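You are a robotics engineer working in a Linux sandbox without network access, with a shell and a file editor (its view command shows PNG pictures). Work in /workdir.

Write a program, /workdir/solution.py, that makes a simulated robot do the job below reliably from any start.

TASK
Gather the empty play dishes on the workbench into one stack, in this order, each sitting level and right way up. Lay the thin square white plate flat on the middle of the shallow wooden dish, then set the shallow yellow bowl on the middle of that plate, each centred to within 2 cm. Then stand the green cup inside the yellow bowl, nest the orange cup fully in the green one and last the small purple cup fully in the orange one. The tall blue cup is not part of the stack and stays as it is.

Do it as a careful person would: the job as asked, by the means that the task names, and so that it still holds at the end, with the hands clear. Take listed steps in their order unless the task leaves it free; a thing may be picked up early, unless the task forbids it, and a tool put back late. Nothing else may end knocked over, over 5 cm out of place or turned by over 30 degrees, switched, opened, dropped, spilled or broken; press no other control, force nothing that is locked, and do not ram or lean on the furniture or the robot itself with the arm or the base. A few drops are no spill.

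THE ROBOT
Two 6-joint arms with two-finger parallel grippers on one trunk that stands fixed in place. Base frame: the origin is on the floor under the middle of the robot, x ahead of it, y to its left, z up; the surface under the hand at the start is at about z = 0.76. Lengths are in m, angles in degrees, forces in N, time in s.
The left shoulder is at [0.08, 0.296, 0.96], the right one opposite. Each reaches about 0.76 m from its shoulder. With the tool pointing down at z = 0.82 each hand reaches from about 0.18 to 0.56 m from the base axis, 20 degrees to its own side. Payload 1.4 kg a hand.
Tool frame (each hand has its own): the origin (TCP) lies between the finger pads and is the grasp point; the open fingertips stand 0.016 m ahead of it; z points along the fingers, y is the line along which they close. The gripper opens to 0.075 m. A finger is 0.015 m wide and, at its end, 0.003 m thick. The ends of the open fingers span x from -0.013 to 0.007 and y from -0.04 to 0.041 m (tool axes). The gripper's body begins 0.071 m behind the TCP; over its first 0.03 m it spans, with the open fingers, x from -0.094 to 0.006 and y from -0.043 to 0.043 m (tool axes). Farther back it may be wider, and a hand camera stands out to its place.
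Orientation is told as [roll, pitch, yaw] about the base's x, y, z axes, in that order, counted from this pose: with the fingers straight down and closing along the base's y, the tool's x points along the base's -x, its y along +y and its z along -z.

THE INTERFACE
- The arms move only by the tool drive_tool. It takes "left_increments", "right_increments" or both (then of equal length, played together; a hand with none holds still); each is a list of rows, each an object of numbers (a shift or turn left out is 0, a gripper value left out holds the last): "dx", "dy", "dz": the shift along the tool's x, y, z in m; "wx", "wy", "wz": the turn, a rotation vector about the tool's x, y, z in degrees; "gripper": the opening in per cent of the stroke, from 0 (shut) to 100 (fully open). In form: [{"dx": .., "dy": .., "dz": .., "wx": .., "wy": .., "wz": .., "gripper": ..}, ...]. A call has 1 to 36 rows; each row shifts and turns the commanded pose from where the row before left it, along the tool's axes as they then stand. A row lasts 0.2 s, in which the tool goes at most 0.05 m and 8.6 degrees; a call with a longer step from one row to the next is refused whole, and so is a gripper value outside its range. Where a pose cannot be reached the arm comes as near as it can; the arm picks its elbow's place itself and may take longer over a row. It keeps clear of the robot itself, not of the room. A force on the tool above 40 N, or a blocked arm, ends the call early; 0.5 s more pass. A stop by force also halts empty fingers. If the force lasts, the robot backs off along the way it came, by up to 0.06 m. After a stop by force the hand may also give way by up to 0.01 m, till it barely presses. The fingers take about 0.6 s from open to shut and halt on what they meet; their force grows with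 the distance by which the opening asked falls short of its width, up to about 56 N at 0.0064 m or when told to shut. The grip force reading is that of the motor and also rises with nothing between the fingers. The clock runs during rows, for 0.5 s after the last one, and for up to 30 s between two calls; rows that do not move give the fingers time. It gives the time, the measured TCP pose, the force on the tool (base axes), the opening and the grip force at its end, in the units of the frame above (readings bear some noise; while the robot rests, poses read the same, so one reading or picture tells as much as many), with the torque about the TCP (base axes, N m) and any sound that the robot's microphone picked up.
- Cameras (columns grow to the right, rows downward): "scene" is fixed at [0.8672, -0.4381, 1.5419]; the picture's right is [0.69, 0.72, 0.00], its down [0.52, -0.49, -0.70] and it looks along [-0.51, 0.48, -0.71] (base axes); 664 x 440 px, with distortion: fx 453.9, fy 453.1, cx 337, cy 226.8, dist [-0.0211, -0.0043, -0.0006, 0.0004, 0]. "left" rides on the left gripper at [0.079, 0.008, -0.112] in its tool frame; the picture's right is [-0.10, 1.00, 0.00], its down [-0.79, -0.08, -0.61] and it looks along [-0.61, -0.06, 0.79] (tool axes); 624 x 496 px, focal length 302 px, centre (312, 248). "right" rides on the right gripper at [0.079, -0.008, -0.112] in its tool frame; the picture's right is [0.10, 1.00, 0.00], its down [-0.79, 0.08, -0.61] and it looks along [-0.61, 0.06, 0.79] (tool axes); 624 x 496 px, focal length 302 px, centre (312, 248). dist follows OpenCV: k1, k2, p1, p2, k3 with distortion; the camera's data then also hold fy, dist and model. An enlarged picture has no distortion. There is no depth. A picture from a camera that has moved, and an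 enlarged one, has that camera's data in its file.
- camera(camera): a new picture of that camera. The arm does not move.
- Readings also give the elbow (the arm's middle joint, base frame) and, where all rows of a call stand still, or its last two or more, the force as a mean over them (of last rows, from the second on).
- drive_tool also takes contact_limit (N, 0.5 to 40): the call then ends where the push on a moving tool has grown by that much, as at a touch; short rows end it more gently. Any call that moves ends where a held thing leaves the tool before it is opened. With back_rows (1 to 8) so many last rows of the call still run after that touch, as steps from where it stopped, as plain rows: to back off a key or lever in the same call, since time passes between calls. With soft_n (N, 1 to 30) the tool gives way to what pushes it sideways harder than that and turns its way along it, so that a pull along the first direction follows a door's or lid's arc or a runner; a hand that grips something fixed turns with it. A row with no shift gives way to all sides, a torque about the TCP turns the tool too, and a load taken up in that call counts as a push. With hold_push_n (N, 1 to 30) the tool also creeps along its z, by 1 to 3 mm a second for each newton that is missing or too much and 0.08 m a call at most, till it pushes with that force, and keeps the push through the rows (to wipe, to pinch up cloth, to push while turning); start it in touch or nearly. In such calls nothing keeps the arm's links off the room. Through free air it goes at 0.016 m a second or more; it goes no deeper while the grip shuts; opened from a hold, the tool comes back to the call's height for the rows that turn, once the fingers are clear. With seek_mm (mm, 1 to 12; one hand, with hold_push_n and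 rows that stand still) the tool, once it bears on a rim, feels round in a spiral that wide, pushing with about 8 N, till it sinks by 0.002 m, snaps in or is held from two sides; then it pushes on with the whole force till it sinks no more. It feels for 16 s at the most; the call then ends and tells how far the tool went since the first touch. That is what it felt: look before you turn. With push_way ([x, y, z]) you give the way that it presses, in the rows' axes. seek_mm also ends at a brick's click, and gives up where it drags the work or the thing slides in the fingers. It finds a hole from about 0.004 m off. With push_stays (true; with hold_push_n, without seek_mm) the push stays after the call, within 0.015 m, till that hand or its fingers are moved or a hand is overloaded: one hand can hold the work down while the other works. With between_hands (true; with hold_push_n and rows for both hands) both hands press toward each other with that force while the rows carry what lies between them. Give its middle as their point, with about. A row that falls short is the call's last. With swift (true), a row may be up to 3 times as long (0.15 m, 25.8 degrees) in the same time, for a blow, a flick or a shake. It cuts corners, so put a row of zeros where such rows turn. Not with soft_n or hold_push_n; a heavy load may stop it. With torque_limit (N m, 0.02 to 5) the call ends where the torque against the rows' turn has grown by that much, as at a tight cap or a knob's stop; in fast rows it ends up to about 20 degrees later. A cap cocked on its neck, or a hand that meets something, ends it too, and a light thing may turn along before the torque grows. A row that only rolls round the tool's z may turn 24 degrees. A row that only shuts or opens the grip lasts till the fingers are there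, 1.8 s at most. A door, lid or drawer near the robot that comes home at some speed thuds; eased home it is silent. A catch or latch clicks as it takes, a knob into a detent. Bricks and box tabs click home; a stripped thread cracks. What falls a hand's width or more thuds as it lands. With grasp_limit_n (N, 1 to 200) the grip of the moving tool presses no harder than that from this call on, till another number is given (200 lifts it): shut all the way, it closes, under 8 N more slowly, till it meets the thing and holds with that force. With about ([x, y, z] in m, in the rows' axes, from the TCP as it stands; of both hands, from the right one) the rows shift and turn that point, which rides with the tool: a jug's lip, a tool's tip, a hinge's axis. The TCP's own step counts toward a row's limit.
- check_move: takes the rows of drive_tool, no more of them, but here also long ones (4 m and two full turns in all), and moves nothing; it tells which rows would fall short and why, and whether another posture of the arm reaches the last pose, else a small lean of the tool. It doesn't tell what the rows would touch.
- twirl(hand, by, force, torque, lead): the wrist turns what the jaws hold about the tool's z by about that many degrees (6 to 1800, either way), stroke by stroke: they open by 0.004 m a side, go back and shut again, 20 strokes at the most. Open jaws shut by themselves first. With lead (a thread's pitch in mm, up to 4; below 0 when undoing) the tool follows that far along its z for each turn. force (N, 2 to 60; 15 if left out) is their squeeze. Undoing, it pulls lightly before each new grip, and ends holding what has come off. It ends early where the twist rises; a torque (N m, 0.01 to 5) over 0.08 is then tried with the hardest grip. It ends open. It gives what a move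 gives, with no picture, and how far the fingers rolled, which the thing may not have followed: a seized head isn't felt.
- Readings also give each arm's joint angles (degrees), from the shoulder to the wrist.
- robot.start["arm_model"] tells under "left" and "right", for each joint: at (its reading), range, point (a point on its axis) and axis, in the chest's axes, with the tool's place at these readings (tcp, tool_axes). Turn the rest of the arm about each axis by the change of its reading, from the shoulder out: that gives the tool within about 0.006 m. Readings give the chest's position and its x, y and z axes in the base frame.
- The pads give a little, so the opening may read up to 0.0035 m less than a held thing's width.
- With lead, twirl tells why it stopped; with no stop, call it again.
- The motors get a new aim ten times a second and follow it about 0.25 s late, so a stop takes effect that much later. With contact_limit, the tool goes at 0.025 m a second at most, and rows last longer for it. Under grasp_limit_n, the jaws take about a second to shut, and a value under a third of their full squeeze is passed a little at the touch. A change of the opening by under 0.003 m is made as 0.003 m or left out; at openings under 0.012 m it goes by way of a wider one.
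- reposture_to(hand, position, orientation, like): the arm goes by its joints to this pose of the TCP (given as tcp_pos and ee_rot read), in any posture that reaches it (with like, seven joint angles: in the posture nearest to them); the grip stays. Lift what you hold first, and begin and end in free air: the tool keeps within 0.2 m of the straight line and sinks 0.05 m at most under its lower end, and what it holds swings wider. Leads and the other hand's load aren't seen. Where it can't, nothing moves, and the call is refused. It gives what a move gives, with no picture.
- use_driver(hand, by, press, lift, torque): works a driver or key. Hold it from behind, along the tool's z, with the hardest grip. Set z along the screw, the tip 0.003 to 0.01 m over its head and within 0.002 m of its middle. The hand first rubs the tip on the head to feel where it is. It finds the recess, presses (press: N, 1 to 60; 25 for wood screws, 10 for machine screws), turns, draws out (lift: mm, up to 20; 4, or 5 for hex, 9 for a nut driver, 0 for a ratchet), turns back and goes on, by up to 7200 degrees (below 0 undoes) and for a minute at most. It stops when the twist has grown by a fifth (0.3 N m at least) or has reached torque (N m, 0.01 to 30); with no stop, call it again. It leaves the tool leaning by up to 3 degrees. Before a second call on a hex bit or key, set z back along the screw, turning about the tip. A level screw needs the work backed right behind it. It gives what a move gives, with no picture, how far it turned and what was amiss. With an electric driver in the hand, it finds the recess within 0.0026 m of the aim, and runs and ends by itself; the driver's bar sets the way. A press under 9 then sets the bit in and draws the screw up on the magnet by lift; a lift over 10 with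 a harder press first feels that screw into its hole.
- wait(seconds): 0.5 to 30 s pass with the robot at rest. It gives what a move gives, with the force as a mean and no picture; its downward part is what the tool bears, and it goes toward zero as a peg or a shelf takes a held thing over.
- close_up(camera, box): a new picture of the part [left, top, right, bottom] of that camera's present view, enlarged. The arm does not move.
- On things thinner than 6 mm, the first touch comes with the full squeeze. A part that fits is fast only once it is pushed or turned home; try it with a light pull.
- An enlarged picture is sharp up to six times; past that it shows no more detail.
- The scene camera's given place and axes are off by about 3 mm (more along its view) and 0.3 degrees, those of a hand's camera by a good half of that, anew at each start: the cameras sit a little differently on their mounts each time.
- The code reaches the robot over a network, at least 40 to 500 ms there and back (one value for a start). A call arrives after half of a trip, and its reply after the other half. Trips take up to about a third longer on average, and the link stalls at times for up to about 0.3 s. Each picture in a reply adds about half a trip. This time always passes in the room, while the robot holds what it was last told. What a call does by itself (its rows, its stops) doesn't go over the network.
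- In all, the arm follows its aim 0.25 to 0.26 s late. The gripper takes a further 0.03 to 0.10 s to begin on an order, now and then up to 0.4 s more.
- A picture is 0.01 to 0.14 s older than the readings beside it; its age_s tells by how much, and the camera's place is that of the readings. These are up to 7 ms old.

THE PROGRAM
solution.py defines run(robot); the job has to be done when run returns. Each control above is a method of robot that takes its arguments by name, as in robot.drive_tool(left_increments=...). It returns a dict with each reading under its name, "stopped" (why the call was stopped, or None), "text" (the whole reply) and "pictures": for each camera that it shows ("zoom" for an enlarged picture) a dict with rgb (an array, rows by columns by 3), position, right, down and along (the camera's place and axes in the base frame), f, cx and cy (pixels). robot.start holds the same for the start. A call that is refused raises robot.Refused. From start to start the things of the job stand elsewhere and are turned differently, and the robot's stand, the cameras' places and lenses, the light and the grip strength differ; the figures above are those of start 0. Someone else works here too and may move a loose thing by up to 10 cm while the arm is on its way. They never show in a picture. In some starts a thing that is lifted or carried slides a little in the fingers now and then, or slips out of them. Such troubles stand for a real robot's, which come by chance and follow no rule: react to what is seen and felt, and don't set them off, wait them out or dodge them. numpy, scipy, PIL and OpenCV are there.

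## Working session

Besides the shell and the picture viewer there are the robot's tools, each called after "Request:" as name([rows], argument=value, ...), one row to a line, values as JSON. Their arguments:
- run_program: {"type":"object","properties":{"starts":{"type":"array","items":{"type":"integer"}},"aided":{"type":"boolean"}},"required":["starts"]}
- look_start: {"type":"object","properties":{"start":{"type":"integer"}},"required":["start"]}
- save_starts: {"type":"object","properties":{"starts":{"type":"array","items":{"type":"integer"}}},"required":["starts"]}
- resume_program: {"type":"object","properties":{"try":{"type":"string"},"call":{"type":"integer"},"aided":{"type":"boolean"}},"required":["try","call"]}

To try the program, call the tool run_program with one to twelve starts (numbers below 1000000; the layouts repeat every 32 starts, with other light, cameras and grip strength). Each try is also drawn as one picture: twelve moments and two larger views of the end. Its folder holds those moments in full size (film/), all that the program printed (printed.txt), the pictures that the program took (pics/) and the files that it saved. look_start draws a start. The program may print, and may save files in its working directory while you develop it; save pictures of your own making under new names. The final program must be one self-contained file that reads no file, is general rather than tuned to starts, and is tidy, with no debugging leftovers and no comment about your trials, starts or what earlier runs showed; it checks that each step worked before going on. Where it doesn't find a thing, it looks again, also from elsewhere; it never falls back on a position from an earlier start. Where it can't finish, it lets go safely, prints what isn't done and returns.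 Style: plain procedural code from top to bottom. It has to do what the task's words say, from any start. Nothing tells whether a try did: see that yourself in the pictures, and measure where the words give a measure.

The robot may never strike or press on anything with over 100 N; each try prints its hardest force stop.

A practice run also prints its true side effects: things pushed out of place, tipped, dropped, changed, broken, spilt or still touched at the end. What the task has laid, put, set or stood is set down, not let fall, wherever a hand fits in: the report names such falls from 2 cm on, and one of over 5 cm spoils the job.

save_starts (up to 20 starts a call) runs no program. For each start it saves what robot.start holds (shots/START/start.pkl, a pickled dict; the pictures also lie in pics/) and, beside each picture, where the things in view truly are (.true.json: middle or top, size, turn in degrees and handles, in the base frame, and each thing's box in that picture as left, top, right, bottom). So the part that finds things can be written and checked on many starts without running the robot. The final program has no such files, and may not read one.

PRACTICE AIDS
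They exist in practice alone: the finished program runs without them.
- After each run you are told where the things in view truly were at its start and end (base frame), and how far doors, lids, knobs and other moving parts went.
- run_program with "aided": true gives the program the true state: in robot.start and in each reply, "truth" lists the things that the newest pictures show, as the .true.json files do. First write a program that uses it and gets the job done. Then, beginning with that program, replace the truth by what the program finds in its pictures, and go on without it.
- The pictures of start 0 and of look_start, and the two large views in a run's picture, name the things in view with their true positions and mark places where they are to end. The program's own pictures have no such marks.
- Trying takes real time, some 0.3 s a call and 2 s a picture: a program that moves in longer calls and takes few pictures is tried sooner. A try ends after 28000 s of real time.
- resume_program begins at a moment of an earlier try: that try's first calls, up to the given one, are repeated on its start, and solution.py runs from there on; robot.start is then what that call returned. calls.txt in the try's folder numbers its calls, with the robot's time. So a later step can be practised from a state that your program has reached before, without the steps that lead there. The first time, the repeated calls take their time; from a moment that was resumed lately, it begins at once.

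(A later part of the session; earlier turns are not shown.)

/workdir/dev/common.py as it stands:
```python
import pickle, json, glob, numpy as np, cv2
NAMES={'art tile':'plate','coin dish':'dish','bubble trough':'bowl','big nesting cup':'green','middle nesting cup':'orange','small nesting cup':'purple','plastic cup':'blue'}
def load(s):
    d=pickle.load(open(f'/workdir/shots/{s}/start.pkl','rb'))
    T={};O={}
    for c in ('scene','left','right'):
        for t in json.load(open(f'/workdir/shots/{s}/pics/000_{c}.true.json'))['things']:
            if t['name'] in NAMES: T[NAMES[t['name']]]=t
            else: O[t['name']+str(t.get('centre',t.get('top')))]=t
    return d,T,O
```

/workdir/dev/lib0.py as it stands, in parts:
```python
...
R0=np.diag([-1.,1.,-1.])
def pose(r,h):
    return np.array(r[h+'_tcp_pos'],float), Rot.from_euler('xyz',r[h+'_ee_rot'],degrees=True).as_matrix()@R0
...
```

View /workdir/dev/l.png

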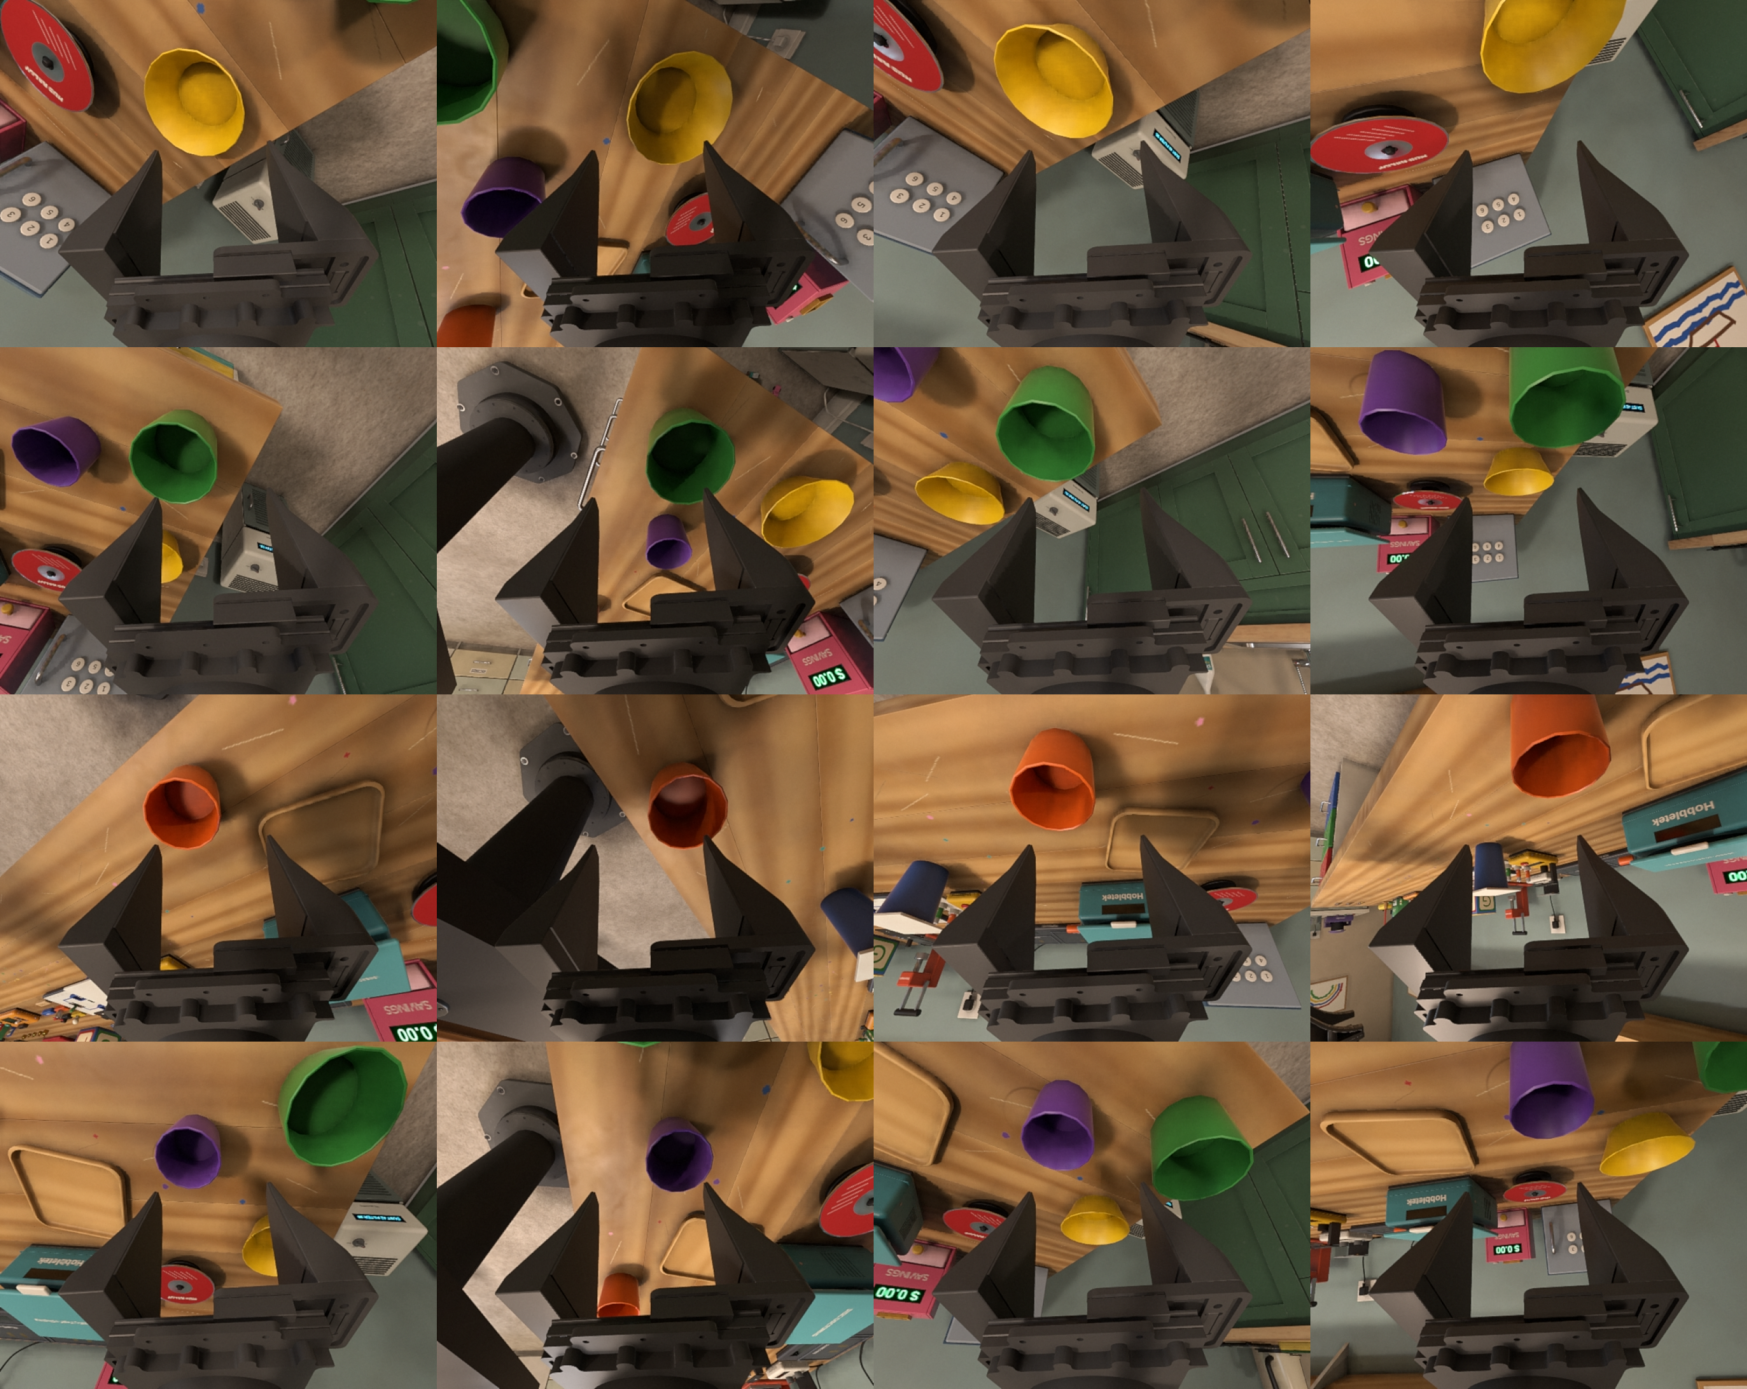

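```bash
cd /workdir/dev; cat > vis1.py <<'E'
import numpy as np, cv2
from scipy.spatial.transform import Rotation as Rot
UP=np.array([0.,0.,1.])
BENCH=0.76
# rim radius, foot radius, height
ROUND={'bowl':[0.053,0.039,0.041],'green':[0.040,0.037,0.060],'orange':[0.035,0.032,0.056],'purple':[0.030,0.027,0.052],'blue':[0.037,0.029,0.100]}
HUE={'bowl':(35,58,0.66),'green':(75,150,0.42),'orange':(-6,23,0.68),'purple':(245,335,0.3),'blue':(205,250,0.22)}
ANG=np.arange(14)*2*np.pi/14
RING=np.stack([np.cos(ANG),np.sin(ANG),0*ANG],1)
def turn(v): return Rot.from_rotvec(v).as_matrix()
def unit(v): return v/np.maximum(np.linalg.norm(v,axis=-1,keepdims=True),1e-9)
def view_of(pic,gain=None):
    rgb=pic['rgb']; f=pic['f']
    if 'dist' in pic:
        K=np.array([[f,0,pic['cx']],[0,pic.get('fy',f),pic['cy']],[0,0,1]]); K2=K.copy(); K2[1,1]=f
        rgb=cv2.undistort(rgb,K,np.array(pic['dist'],float),None,K2)
    img=rgb.astype(np.float32)/255
    if gain is None:
        hsv=cv2.cvtColor(cv2.blur(img,(5,5)),cv2.COLOR_RGB2HSV)
        m=(abs(hsv[...,0]-31)<8)&(abs(hsv[...,1]-0.52)<0.17)&(abs(hsv[...,2]-0.58)<0.33)
        gain=np.ones(3)
        if m.mean()>0.03:
            w=np.median(img[m]/img[m][:,:1],0); gain=np.array([1,0.745,0.47])/w
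    img=img*gain.astype(np.float32)
    M=Rot.from_matrix(np.array([pic['right'],pic['down'],pic['along']])).as_matrix()
    return dict(pos=np.array(pic['position'],float),M=M,f=f,c=np.array([pic['cx'],pic['cy']])-0.5,img=img,gain=gain,hsv=cv2.cvtColor(cv2.GaussianBlur(img,(0,0),0.8),cv2.COLOR_RGB2HSV))
def proj(v,P):
    Q=(P-v['pos'])@v['M'].T
    return v['c']+v['f']*Q[...,:2]/np.maximum(Q[...,2:],0.01)
def colour(v,k):
    lo,hi,s=HUE[k]; h=v['hsv']
    d=abs((h[...,0]-(lo+hi)/2+180)%360-180)
    return ((d<(hi-lo)/2)&(h[...,1]>s)&(h[...,2]>0.03)).astype(np.float32)
def sample(img,uv):
    sh=uv.shape[:-1]; uv=uv.reshape(-1,uv.shape[-2],2).astype(np.float32)
    return cv2.remap(img,uv[...,0],uv[...,1],cv2.INTER_LINEAR,borderMode=cv2.BORDER_CONSTANT).reshape(sh+img.shape[2:])
def corners(k):
    rt,rb,h=ROUND[k]
    return np.vstack([rt*RING+h*UP,rb*RING])
def outline(v,k,p,R,step=5):
    V=p+corners(k)@R.T; uv=proj(v,V)
    idx=cv2.convexHull(uv.astype(np.float32),returnPoints=False)[:,0]
    P=[];N=[];W=[]
    for a,b in zip(idx,np.roll(idx,-1)):
        d=uv[b]-uv[a]; n=int(np.clip(np.linalg.norm(d)/step,1,30)); t=(np.arange(n)+0.5)/n
        P.append(V[a]+t[:,None]*(V[b]-V[a])); N.append(np.tile(unit(np.array([d[1],-d[0]])),(n,1)))
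        W.append((a<14)+t*(int(b<14)-int(a<14)))
    return np.vstack(P),np.vstack(N),np.concatenate(W)
def colour_edges(v,mask,uv,N,L):
    ks=np.arange(-L-4,L+4.01,0.5); pts=uv[:,None]+ks[None,:,None]*N[:,None]
    pr=sample(mask,pts); rgb=sample(v['img'],pts); n=len(ks)
    cs=np.pad(np.cumsum(pr,1),((0,0),(1,0))); j=np.arange(8,n-8)
    sc=(cs[:,j]-cs[:,j-6])/6-(cs[:,j+7]-cs[:,j+1])/6
    best=np.argmax(sc-0.25*abs(ks[j])/L,1); I=np.arange(len(uv)); good=sc[I,best]>0.55
    w=rgb[I[:,None],j[best][:,None]+np.arange(-8,9)]
    ci,co=w[:,1:6].mean(1),unit(w[:,-4:].mean(1)+0.01)
    s=(w*unit(ci-(ci*co).sum(1,keepdims=True)*co)[:,None]).sum(2)
    g=np.clip(s[:,2:-4]-s[:,4:-2],0,None); g=np.clip(g-0.4*g.max(1,keepdims=True),0,None)**2
    off=ks[j[best]]+(g*np.arange(-5,6)*0.5).sum(1)/(g.sum(1)+1e-12)
    h,wd=mask.shape; e=uv+off[:,None]*N
    return off,good&(e[:,0]>5)&(e[:,1]>5)&(e[:,0]<wd-6)&(e[:,1]<h-6)
def locate(v,k,z,centre,span,step=0.004):
    m=colour(v,k); g=np.stack(np.meshgrid(np.arange(-span[0],span[0],step),np.arange(-span[1],span[1],step)),-1).reshape(-1,2)+centre[:2]
    g=np.c_[g,np.full(len(g),z)]
    uv=proj(v,g+ROUND[k][2]*0.8*UP).round().astype(int); h,w=m.shape
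    ok=(uv[:,0]>=0)&(uv[:,1]>=0)&(uv[:,0]<w)&(uv[:,1]<h); g,uv=g[ok],uv[ok]
    g=g[cv2.blur(m,(7,7))[uv[:,1],uv[:,0]]>0.15][:20000]
    if not len(g): return None,0
    U=proj(v,g[:,None]+corners(k)); D=RING[:,:2]
    S=np.take_along_axis(U,np.argmax(U@D.T,1)[...,None],1); c=U.mean(1,keepdims=True)
    sc=sum(wt*sample(m,c+a*(S-c)).mean(1) for a,wt in((0.4,0.3),(0.7,0.35),(0.88,0.35),(1.15,-0.5),(1.35,-0.5)))
    return g[sc.argmax()],sc.max()
E
cat > t1.py <<'E'
from vis1 import *
from lib0 import pose
import pickle,sys
np.set_printoptions(precision=1,suppress=True,linewidth=200)
def fit1(v,k,p,R,shape=False):
    mask=colour(v,k); x=np.zeros(8); p0=p.copy();R0=R.copy(); base=list(ROUND[k])
    for L in (14,10,7,5,4,3,3,2,2):
        P,N,W=outline(v,k,p,R); uv=proj(v,P); off,good=colour_edges(v,mask,uv,N,L)
        Q=(P-v['pos'])@v['M'].T
        G=(np.c_[N,-(N*Q[:,:2]).sum(1)/Q[:,2]]*v['f']/Q[:,2:])@v['M']
        rad=P-p; rad=unit(rad-(rad@R[:,2])[:,None]*R[:,2])
        J=np.c_[G,np.cross(P-p,G),(G*rad).sum(1)*(1-W),(G*R[:,2]).sum(1)*W][good]; r=off[good]
        sig=np.array([.05,.05,.05,.1,.1,.3,0.005 if shape else 1e-7,1e-7]); d=np.zeros(8)
        for it in range(5):
            w=1/(1+((r-J@d)/max(0.5,L/4))**2); H=J.T@(J*w[:,None])/0.7**2+np.diag(1/sig**2)
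            d=np.linalg.solve(H,J.T@(w*r)/0.7**2-x/sig**2)
        x+=d; p=p+d[:3]; R=turn(d[3:6])@R; ROUND[k][1]+=d[6]
    res=r-J@d; rb=ROUND[k][1]; ROUND[k][:]=base
    return p,R,np.median(abs(res)),good.mean(),rb,np.sqrt(np.diag(np.linalg.inv(H))),uv+off[:,None]*N,good
if __name__=='__main__':
  ims=[]
  for s,n in((0,16),(1,9),(3,13)):
    for e in pickle.load(open(f'../runs/004_start{s}/log.pkl','rb'))[:n]:
        k=e['k']; v0=view_of(e['pic']); t=e['T'][k]; pt=np.array(t['centre']); pt[2]=0.76
        line=f'{s} {k:6s}'
        for v in (v0,view_of(e['zoom'],v0['gain'])):
            p,sc=locate(v0,k,0.76,pt,(0.05,0.05))
            if p is None: continue
            p,R,res,fr,rb,sd,E,good=fit1(v,k,p,turn(np.radians(t['yaw'])*UP),True)
            line+=f' | res{res:.2f} fr{fr:.2f} rb{rb*1000:.1f}+-{sd[6]*1000:.1f} tilt{np.degrees(np.cross(UP,R[:,2]))[:2]} sd{np.degrees(sd[3:5])}'
        tcp,Rt=pose(e['r'],'left')
        Re=(turn(np.radians(t['yaw'])*UP)@R.T); rv=Rot.from_matrix(Re).as_rotvec(degrees=True)
        print(line,'rv',rv,'dp',(pt+Re@(tcp-p)-tcp)*1000,np.array(e['r']['left_joint angles']).round(0)[[0,1,3,4,5,6]])
        im=(np.clip(v['img'],0,1)*255).astype(np.uint8).copy()
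        for q in E[good]: cv2.circle(im,tuple(int(a*16) for a in q),16,(0,255,255),-1,cv2.LINE_AA,4)
        ims.append(im)
  cv2.imwrite('l.png',np.vstack([np.hstack([ims[i] for i in row]) for row in((0,2,6),(7,10,14))])[...,::-1])
E
python3 t1.py
```

```text
0 bowl   | res0.51 fr0.98 rb36.1+-0.3 tilt[-0.5  1.9] sd[0.3 0.4] | res1.02 fr0.84 rb36.1+-0.1 tilt[0.2 1. ] sd[0.1 0.1] rv [-0.1 -1.   2. ] dp [-1.3  2.8  0.6] [-25.  59.  43.  68.  72.  26.]
0 bowl   | res0.41 fr0.90 rb39.5+-0.3 tilt[0.7 0.6] sd[0.3 0.4] | res0.92 fr0.83 rb38.2+-0.1 tilt[0.8 1.9] sd[0.1 0.1] rv [-0.9 -1.9 -3.7] dp [-0.1  5.4  1. ] [ -4.  37.  86.  39.  97. -70.]
0 bowl   | res0.51 fr0.90 rb36.4+-0.2 tilt[1.2 1.1] sd[0.3 0.3] | res0.86 fr0.78 rb36.7+-0.1 tilt[0.7 1.9] sd[0.1 0.1] rv [-0.7 -1.9 -3.5] dp [-0.4  6.2  0.9] [-23.  41.  79.  35.  80.  28.]
0 bowl   | res0.40 fr0.40 rb38.4+-1.1 tilt[ 0.6 15.8] sd[1.  0.4] | res0.24 fr0.20 rb36.9+-2.5 tilt[3.9 4.5] sd[3.1 1.1] rv [-3.1 -5.1 18.9] dp [-21.   -3.   27.7] [  0.  40.  84.  18. 115.  -0.]
0 green  | res0.23 fr0.87 rb35.5+-0.5 tilt[0.2 2.8] sd[0.4 0.8] | res1.22 fr0.78 rb33.6+-0.2 tilt[-2.8  1.9] sd[0.1 0.3] rv [ 2.8 -1.9  0.2] dp [0.3 1.5 1.4] [-26.  31.  86.  63.  88.  -1.]
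0 green  | res0.31 fr0.82 rb35.3+-0.5 tilt[1.8 2. ] sd[0.6 0.7] | res0.91 fr0.76 rb34.8+-0.2 tilt[0.6 2.6] sd[0.2 0.2] rv [-0.6 -2.6 -0.2] dp [ 0.8  3.  -0.5] [-10.  16. 109.  53.  91. -70.]
0 green  | res0.30 fr0.99 rb35.6+-0.4 tilt[0.1 1.7] sd[0.5 0.6] | res1.16 fr0.70 rb34.5+-0.1 tilt[0.3 3.3] sd[0.2 0.2] rv [-0.4 -3.3 -1.6] dp [-2.4  4.4 -1. ] [-24.  11. 115.  36.  98.  30.]
0 green  | res0.15 fr0.59 rb35.4+-0.3 tilt[0.4 1.4] sd[0.3 0.5] | res0.85 fr0.33 rb66.4+-0.4 tilt[29.3 -7.1] sd[0.3 0.8] rv [-30.3   9.6  -7.7] dp [-31.1  59.9  43.4] [-11.   1. 133.   6.  95.   2.]
0 orange | res0.40 fr1.00 rb32.2+-0.6 tilt[-0.4  0.3] sd[0.9 0.6] | res0.76 fr0.98 rb31.2+-0.1 tilt[0.2 0.8] sd[0.2 0.1] rv [-0.2 -0.8  3. ] dp [-0.3  0.4 -2.3] [32. 46. 63. 71. 88.  2.]
0 orange | res0.37 fr0.98 rb32.0+-0.6 tilt[ 1.2 -0.7] sd[0.9 0.3] | res0.61 fr0.90 rb30.9+-0.1 tilt[ 2.5 -0.4] sd[0.2 0.1] rv [-2.5  0.4 -0.5] dp [ 1.6 -0.1 -2.6] [ 45.  30.  90.  58.  91. -69.]
0 orange | res0.36 fr0.99 rb30.0+-0.3 tilt[1.6 2.3] sd[0.4 0.7] | res0.64 fr0.90 rb30.8+-0.1 tilt[1.3 1.1] sd[0.1 0.2] rv [-1.3 -1.1  3.3] dp [-4.3  1.  -1. ] [34. 24. 98. 39. 98. 28.]
0 orange | res0.34 fr0.69 rb30.3+-0.3 tilt[0.5 0.7] sd[0.4 0.6] | res0.49 fr0.63 rb30.8+-0.1 tilt[ 0.6 -0. ] sd[0.2 0.2] rv [-0.6  0.1 -7.1] dp [-2.6  4.8  1. ] [ 44.  14. 119.   7.  95.   2.]
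0 purple | res0.20 fr0.89 rb25.1+-0.8 tilt[-0.3  2.7] sd[0.5 1.2] | res0.90 fr0.83 rb25.0+-0.2 tilt[-3.7 -0.2] sd[0.2 0.4] rv [3.7 0.2 2.4] dp [ 2.8 -1.9  1.6] [-6. 38. 78. 64. 87. -0.]
0 purple | res0.34 fr0.96 rb25.5+-0.8 tilt[-3.2  2.5] sd[1.1 0.9] | res0.76 fr0.85 rb23.9+-0.3 tilt[-0.3  1.7] sd[0.4 0.3] rv [ 0.4 -1.6  4.4] dp [ 2.2 -2.2  0.2] [  7.  24. 101.  54.  91. -72.]
0 purple | res0.24 fr1.00 rb25.8+-0.3 tilt[1.1 1.1] sd[0.3 0.8] | res0.37 fr0.90 rb25.6+-0.1 tilt[0.8 1.9] sd[0.1 0.2] rv [-0.9 -1.8 -4. ] dp [0.  3.1 0.6] [ -4.  17. 109.  36.  98.  30.]
0 purple | res0.23 fr0.70 rb24.8+-0.3 tilt[0.2 1.3] sd[0.3 0.8] | res0.39 fr0.68 rb24.9+-0.1 tilt[-0.2  1.2] sd[0.1 0.3] rv [ 0.1 -1.2 -8. ] dp [-3.5  2.8  2. ] [  4.   7. 129.   4.  92.  -2.]
1 bowl   | res0.50 fr0.94 rb36.8+-0.3 tilt[-1.8  1.3] sd[0.4 0.4] | res1.05 fr0.84 rb36.7+-0.1 tilt[-1.8  1.1] sd[0.1 0.1] rv [ 1.8 -1.   6.3] dp [-1.3 -4.1 -2.3] [ 3. 58. 46. 66. 73. 29.]
1 bowl   | res0.46 fr0.97 rb39.5+-0.3 tilt[-0.6  0.6] sd[0.4 0.4] | res0.84 fr0.79 rb39.6+-0.1 tilt[0.1 0.7] sd[0.1 0.1] rv [-0.1 -0.7  3.1] dp [ 1.1 -6.7  0.8] [ 23.  37.  86.  39.  96. -73.]
1 bowl   | res0.52 fr0.99 rb36.8+-0.2 tilt[-1.7  2.3] sd[0.3 0.3] | res0.78 fr0.79 rb36.7+-0.1 tilt[-1.6  0.7] sd[0.1 0.1] rv [ 1.6 -0.7 -2.2] dp [ 5.7 -0.9  1.4] [ 5. 41. 80. 34. 82. 30.]
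1 bowl   | res0.38 fr0.55 rb37.0+-0.4 tilt[1.  0.8] sd[0.4 0.4] | res0.53 fr0.34 rb45.6+-0.3 tilt[6.3 3. ] sd[0.3 0.3] rv [-6.1 -3.5  8.5] dp [-31.    6.6  25. ] [ 28.  42.  80.  21. 116.   2.]
1 green  | res0.42 fr0.86 rb34.4+-0.6 tilt[-3.1  2.1] sd[0.5 0.9] | res0.94 fr0.68 rb34.7+-0.2 tilt[-6.4 -1.9] sd[0.1 0.3] rv [ 6.4  1.8 -3.1] dp [10.3 -6.1  1.8] [-8. 45. 63. 72. 88.  2.]
1 green  | res0.58 fr0.89 rb31.8+-0.8 tilt[-0.8 -0.3] sd[0.8 0.8] | res0.82 fr0.68 rb33.4+-0.2 tilt[-2.2 -0.3] sd[0.2 0.2] rv [2.2 0.3 2.8] dp [ 3.7 -6.1  1.3] [  6.  28.  91.  58.  91. -68.]
1 green  | res0.34 fr0.99 rb35.2+-0.4 tilt[-0.8  1.2] sd[0.2 0.7] | res0.77 fr0.76 rb33.9+-0.1 tilt[-2.1  1.5] sd[0.1 0.2] rv [ 2.  -1.6 -6.3] dp [6.6 1.4 1.2] [ -6.  23. 100.  39.  97.  28.]
1 green  | res0.26 fr0.58 rb35.6+-0.3 tilt[-0.6  2.2] sd[0.3 0.5] | res0.27 fr0.42 rb38.9+-0.3 tilt[3.3 3.2] sd[0.3 0.3] rv [-3.5 -3.  -7.3] dp [-17.4  10.1  11.7] [  4.  12. 120.   8.  92.  -2.]
1 orange | res0.41 fr0.98 rb29.0+-0.5 tilt[-2.3  4.2] sd[0.5 0.9] | res0.75 fr0.94 rb31.2+-0.1 tilt[-0.   1.8] sd[0.1 0.2] rv [ 0.  -1.8  1.3] dp [ 1.2  1.5 -4.4] [39. 54. 46. 76. 90. 94.]
3 bowl   | res0.49 fr0.91 rb36.6+-0.4 tilt[-2.1 -0.5] sd[0.4 0.4] | res0.81 fr0.84 rb36.2+-0.1 tilt[-1.6 -1.8] sd[0.1 0.1] rv [1.6 1.9 1.9] dp [-4.6  0.1  3.5] [ 6. 56. 51. 64. 72. 28.]
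3 bowl   | res0.42 fr0.84 rb39.0+-5.0 tilt[-3.2 -2.8] sd[0.4 0.4] | res1.07 fr0.86 rb39.0+-5.0 tilt[-2.8 -3.6] sd[0.1 0.1] rv [ 2.9  3.6 -1.8] dp [2.7 2.3 2.1] [ 28.  37.  86.  39.  97. -68.]
3 bowl   | res0.56 fr0.94 rb36.5+-0.2 tilt[-2.4 -1.4] sd[0.3 0.3] | res0.83 fr0.81 rb36.6+-0.1 tilt[-2.3 -1.9] sd[0.1 0.1] rv [2.3 1.9 2.2] dp [-7.3 -0.4 -0.9] [ 9. 40. 82. 33. 81. 29.]
3 bowl   | res0.31 fr0.68 rb20.1+-0.4 tilt[-2.5 -1.8] sd[0.3 0.2] | res0.57 fr0.51 rb28.7+-0.2 tilt[-1.9 -1.8] sd[0.1 0.1] rv [ 1.7  2.  10.3] dp [5.1 7.7 1.1] [ 32.  40.  84.  19. 116.   2.]
3 green  | res0.62 fr0.84 rb38.7+-1.0 tilt[ -0.2 -22.1] sd[1.4 0.6] | res1.08 fr0.60 rb40.1+-0.3 tilt[-2.4 -7. ] sd[0.4 0.4] rv [2.3 7.  1.3] dp [ 3.6  1.4 11. ] [ 9. 29. 91. 61. 88. -1.]
3 green  | res0.32 fr0.81 rb36.0+-0.7 tilt[ 0.9 -4.4] sd[1.1 0.5] | res0.87 fr0.67 rb35.8+-0.3 tilt[ 0.2 -5.3] sd[0.3 0.2] rv [-0.2  5.3  1.1] dp [6.2 4.7 7. ] [ 26.  13. 112.  53.  91. -69.]
3 green  | res0.28 fr0.81 rb36.2+-0.4 tilt[-1.3 -2.7] sd[0.4 0.7] | res0.56 fr0.74 rb34.9+-0.1 tilt[-2.6 -2.5] sd[0.1 0.2] rv [ 2.7  2.3 -5.1] dp [-1.8 -0.1  2.3] [ 11.   7. 119.  35.  98.  30.]
3 green  | res0.29 fr0.66 rb35.9+-0.3 tilt[-3.1 -0.8] sd[0.3 0.6] | res0.38 fr0.54 rb38.6+-0.2 tilt[-0.7 -1.9] sd[0.2 0.3] rv [ 0.8  1.9 -4.3] dp [-9.1 14.2  2.6] [ 25.  -2. 136.   7.  96.   3.]
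3 orange | res0.33 fr0.73 rb30.2+-0.3 tilt[-2.8  3.5] sd[0.7 0.5] | res0.64 fr0.58 rb29.9+-0.1 tilt[-3.4  3.2] sd[0.3 0.2] rv [ 3.5 -3.2  1.8] dp [ 4.8 12.8 -6.6] [60. 44. 73. 23. 93. -1.]
3 purple | res0.27 fr0.96 rb37.9+-0.6 tilt[-21.9 -16.3] sd[0.8 0.9] | res0.88 fr0.83 rb20.3+-0.4 tilt[-4.  -4.5] sd[0.4 0.4] rv [ 4.1  4.4 -3.9] dp [6.9 3.8 6. ] [30. 56. 44. 78. 88. 25.]
3 purple | res0.23 fr0.64 rb25.4+-1.0 tilt[ 0.1 -3.6] sd[1.8 1.2] | res0.68 fr0.63 rb23.2+-0.3 tilt[-1.5 -0.6] sd[0.5 0.3] rv [1.5 0.6 0.4] dp [2.3 5.7 0.9] [ 42.  44.  69.  66.  91. -72.]
3 purple | res0.21 fr1.00 rb25.7+-0.3 tilt[-2.1 -1.1] sd[0.5 0.8] | res0.56 fr0.97 rb25.2+-0.1 tilt[-2.5 -0.6] sd[0.1 0.2] rv [2.5 0.6 0.3] dp [-3.7  7.3  0.7] [33. 36. 81. 45. 97. 27.]
3 purple | res0.28 fr0.94 rb25.0+-0.3 tilt[-2.   1.8] sd[0.5 0.7] | res0.45 fr0.80 rb26.7+-0.1 tilt[-3.6 -1.9] sd[0.2 0.2] rv [3.6 1.9 0.5] dp [ 4.1 10.7 -3.3] [ 40.  25. 106.  10.  93.  -1.]
```

View /workdir/dev/l.png

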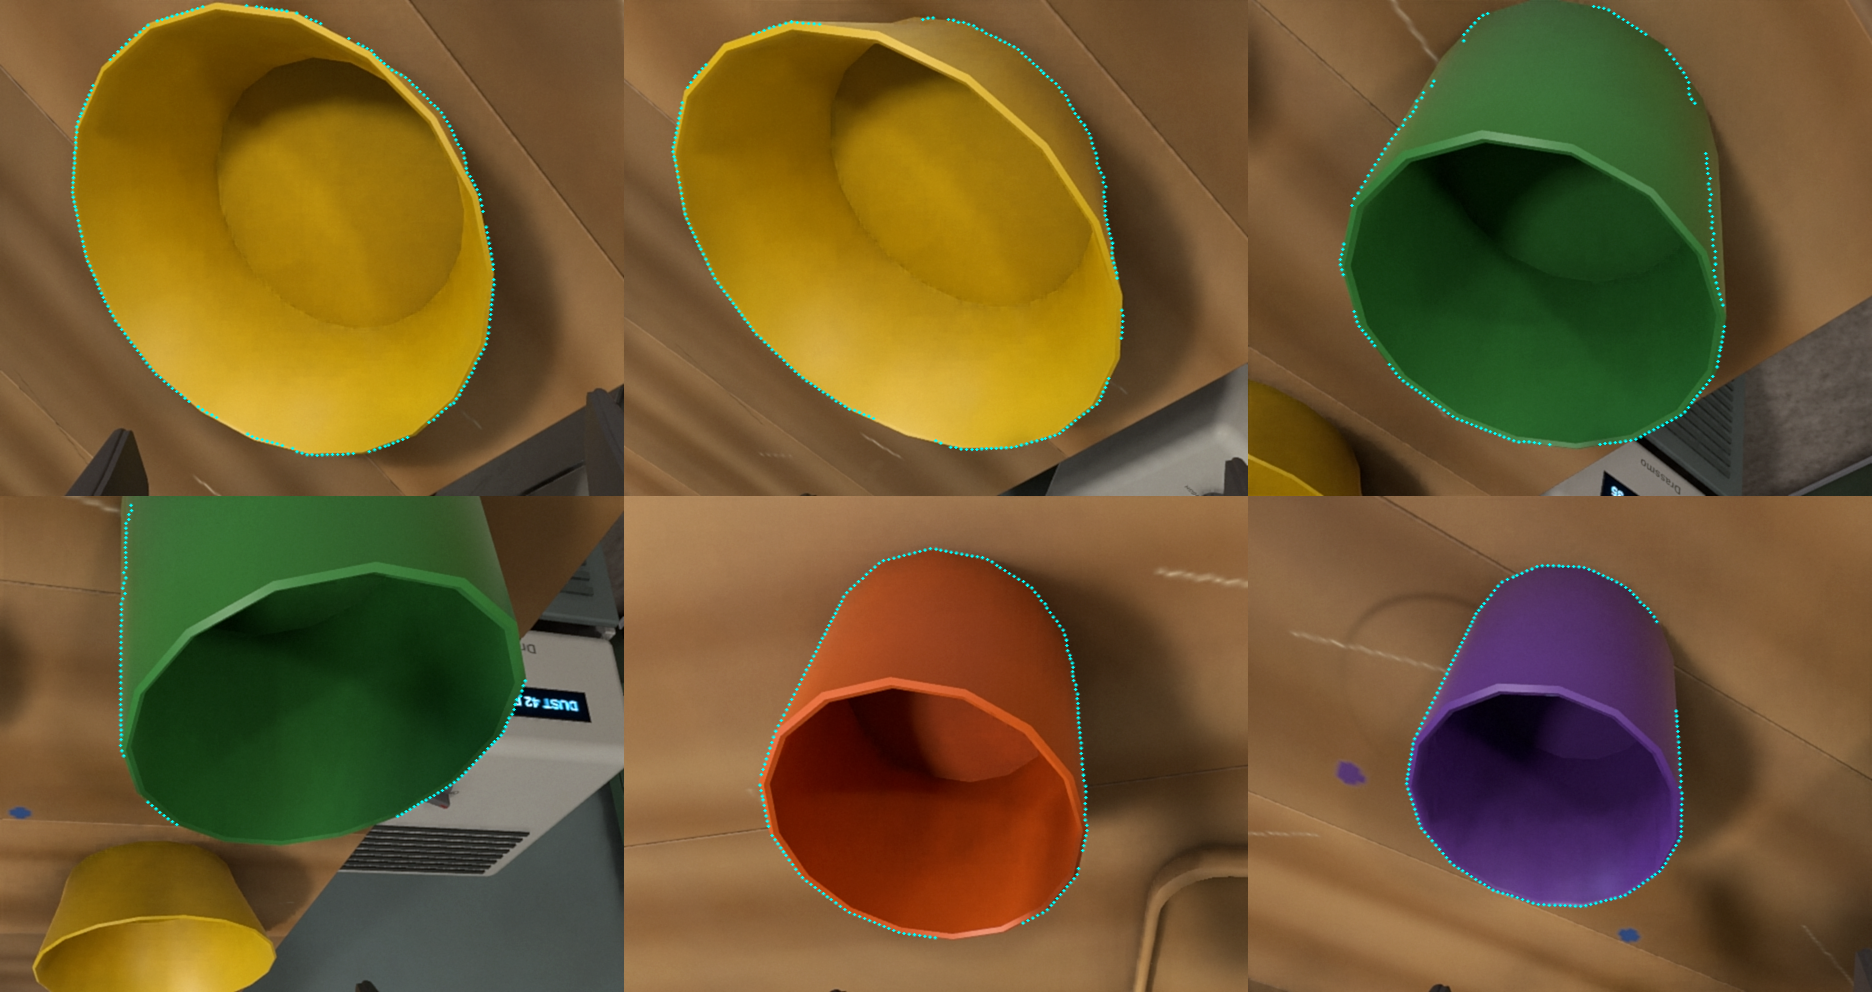

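```bash
cd /workdir/dev; cat > t2.py <<'E'
from vis1 import *
from common import load
import pickle
def ortho(v,c,yaw,z,half=0.085,n=480):
    g=np.linspace(-half,half,n); X,Y=np.meshgrid(g,g)
    P=np.array([c[0],c[1],z])+np.stack([X,Y,0*X],-1)@turn(yaw*UP).T
    return (np.clip(sample(v['img'],proj(v,P)),0,1)*255).astype(np.uint8)
ims=[]
for s in (0,1,3):
    L=pickle.load(open(f'../runs/004_start{s}/log.pkl','rb')); t=L[0]['T']['dish']
    o=ortho(view_of(L[-1]['zoom']),t['centre'],np.radians(t['yaw']),0.772,n=680)
    for mm in (-65,-60,60,65):
        i=int(340+mm*4); o[i,::6]=(0,255,255); o[::6,i]=(0,255,255)
    ims.append(o)
small=[]
for s in range(32):
    d,T,O=load(s); t=T['dish']
    small.append(ortho(view_of(d['pictures']['scene']),t['centre'],np.radians(t['yaw']),0.772,n=170))
small+= [0*small[0]]*4
cv2.imwrite('l.png',np.vstack([np.hstack(ims)]+[np.hstack(small[i*12:i*12+12]) for i in range(3)])[...,::-1])
E
python3 t2.py
```

```text
(no output)
```

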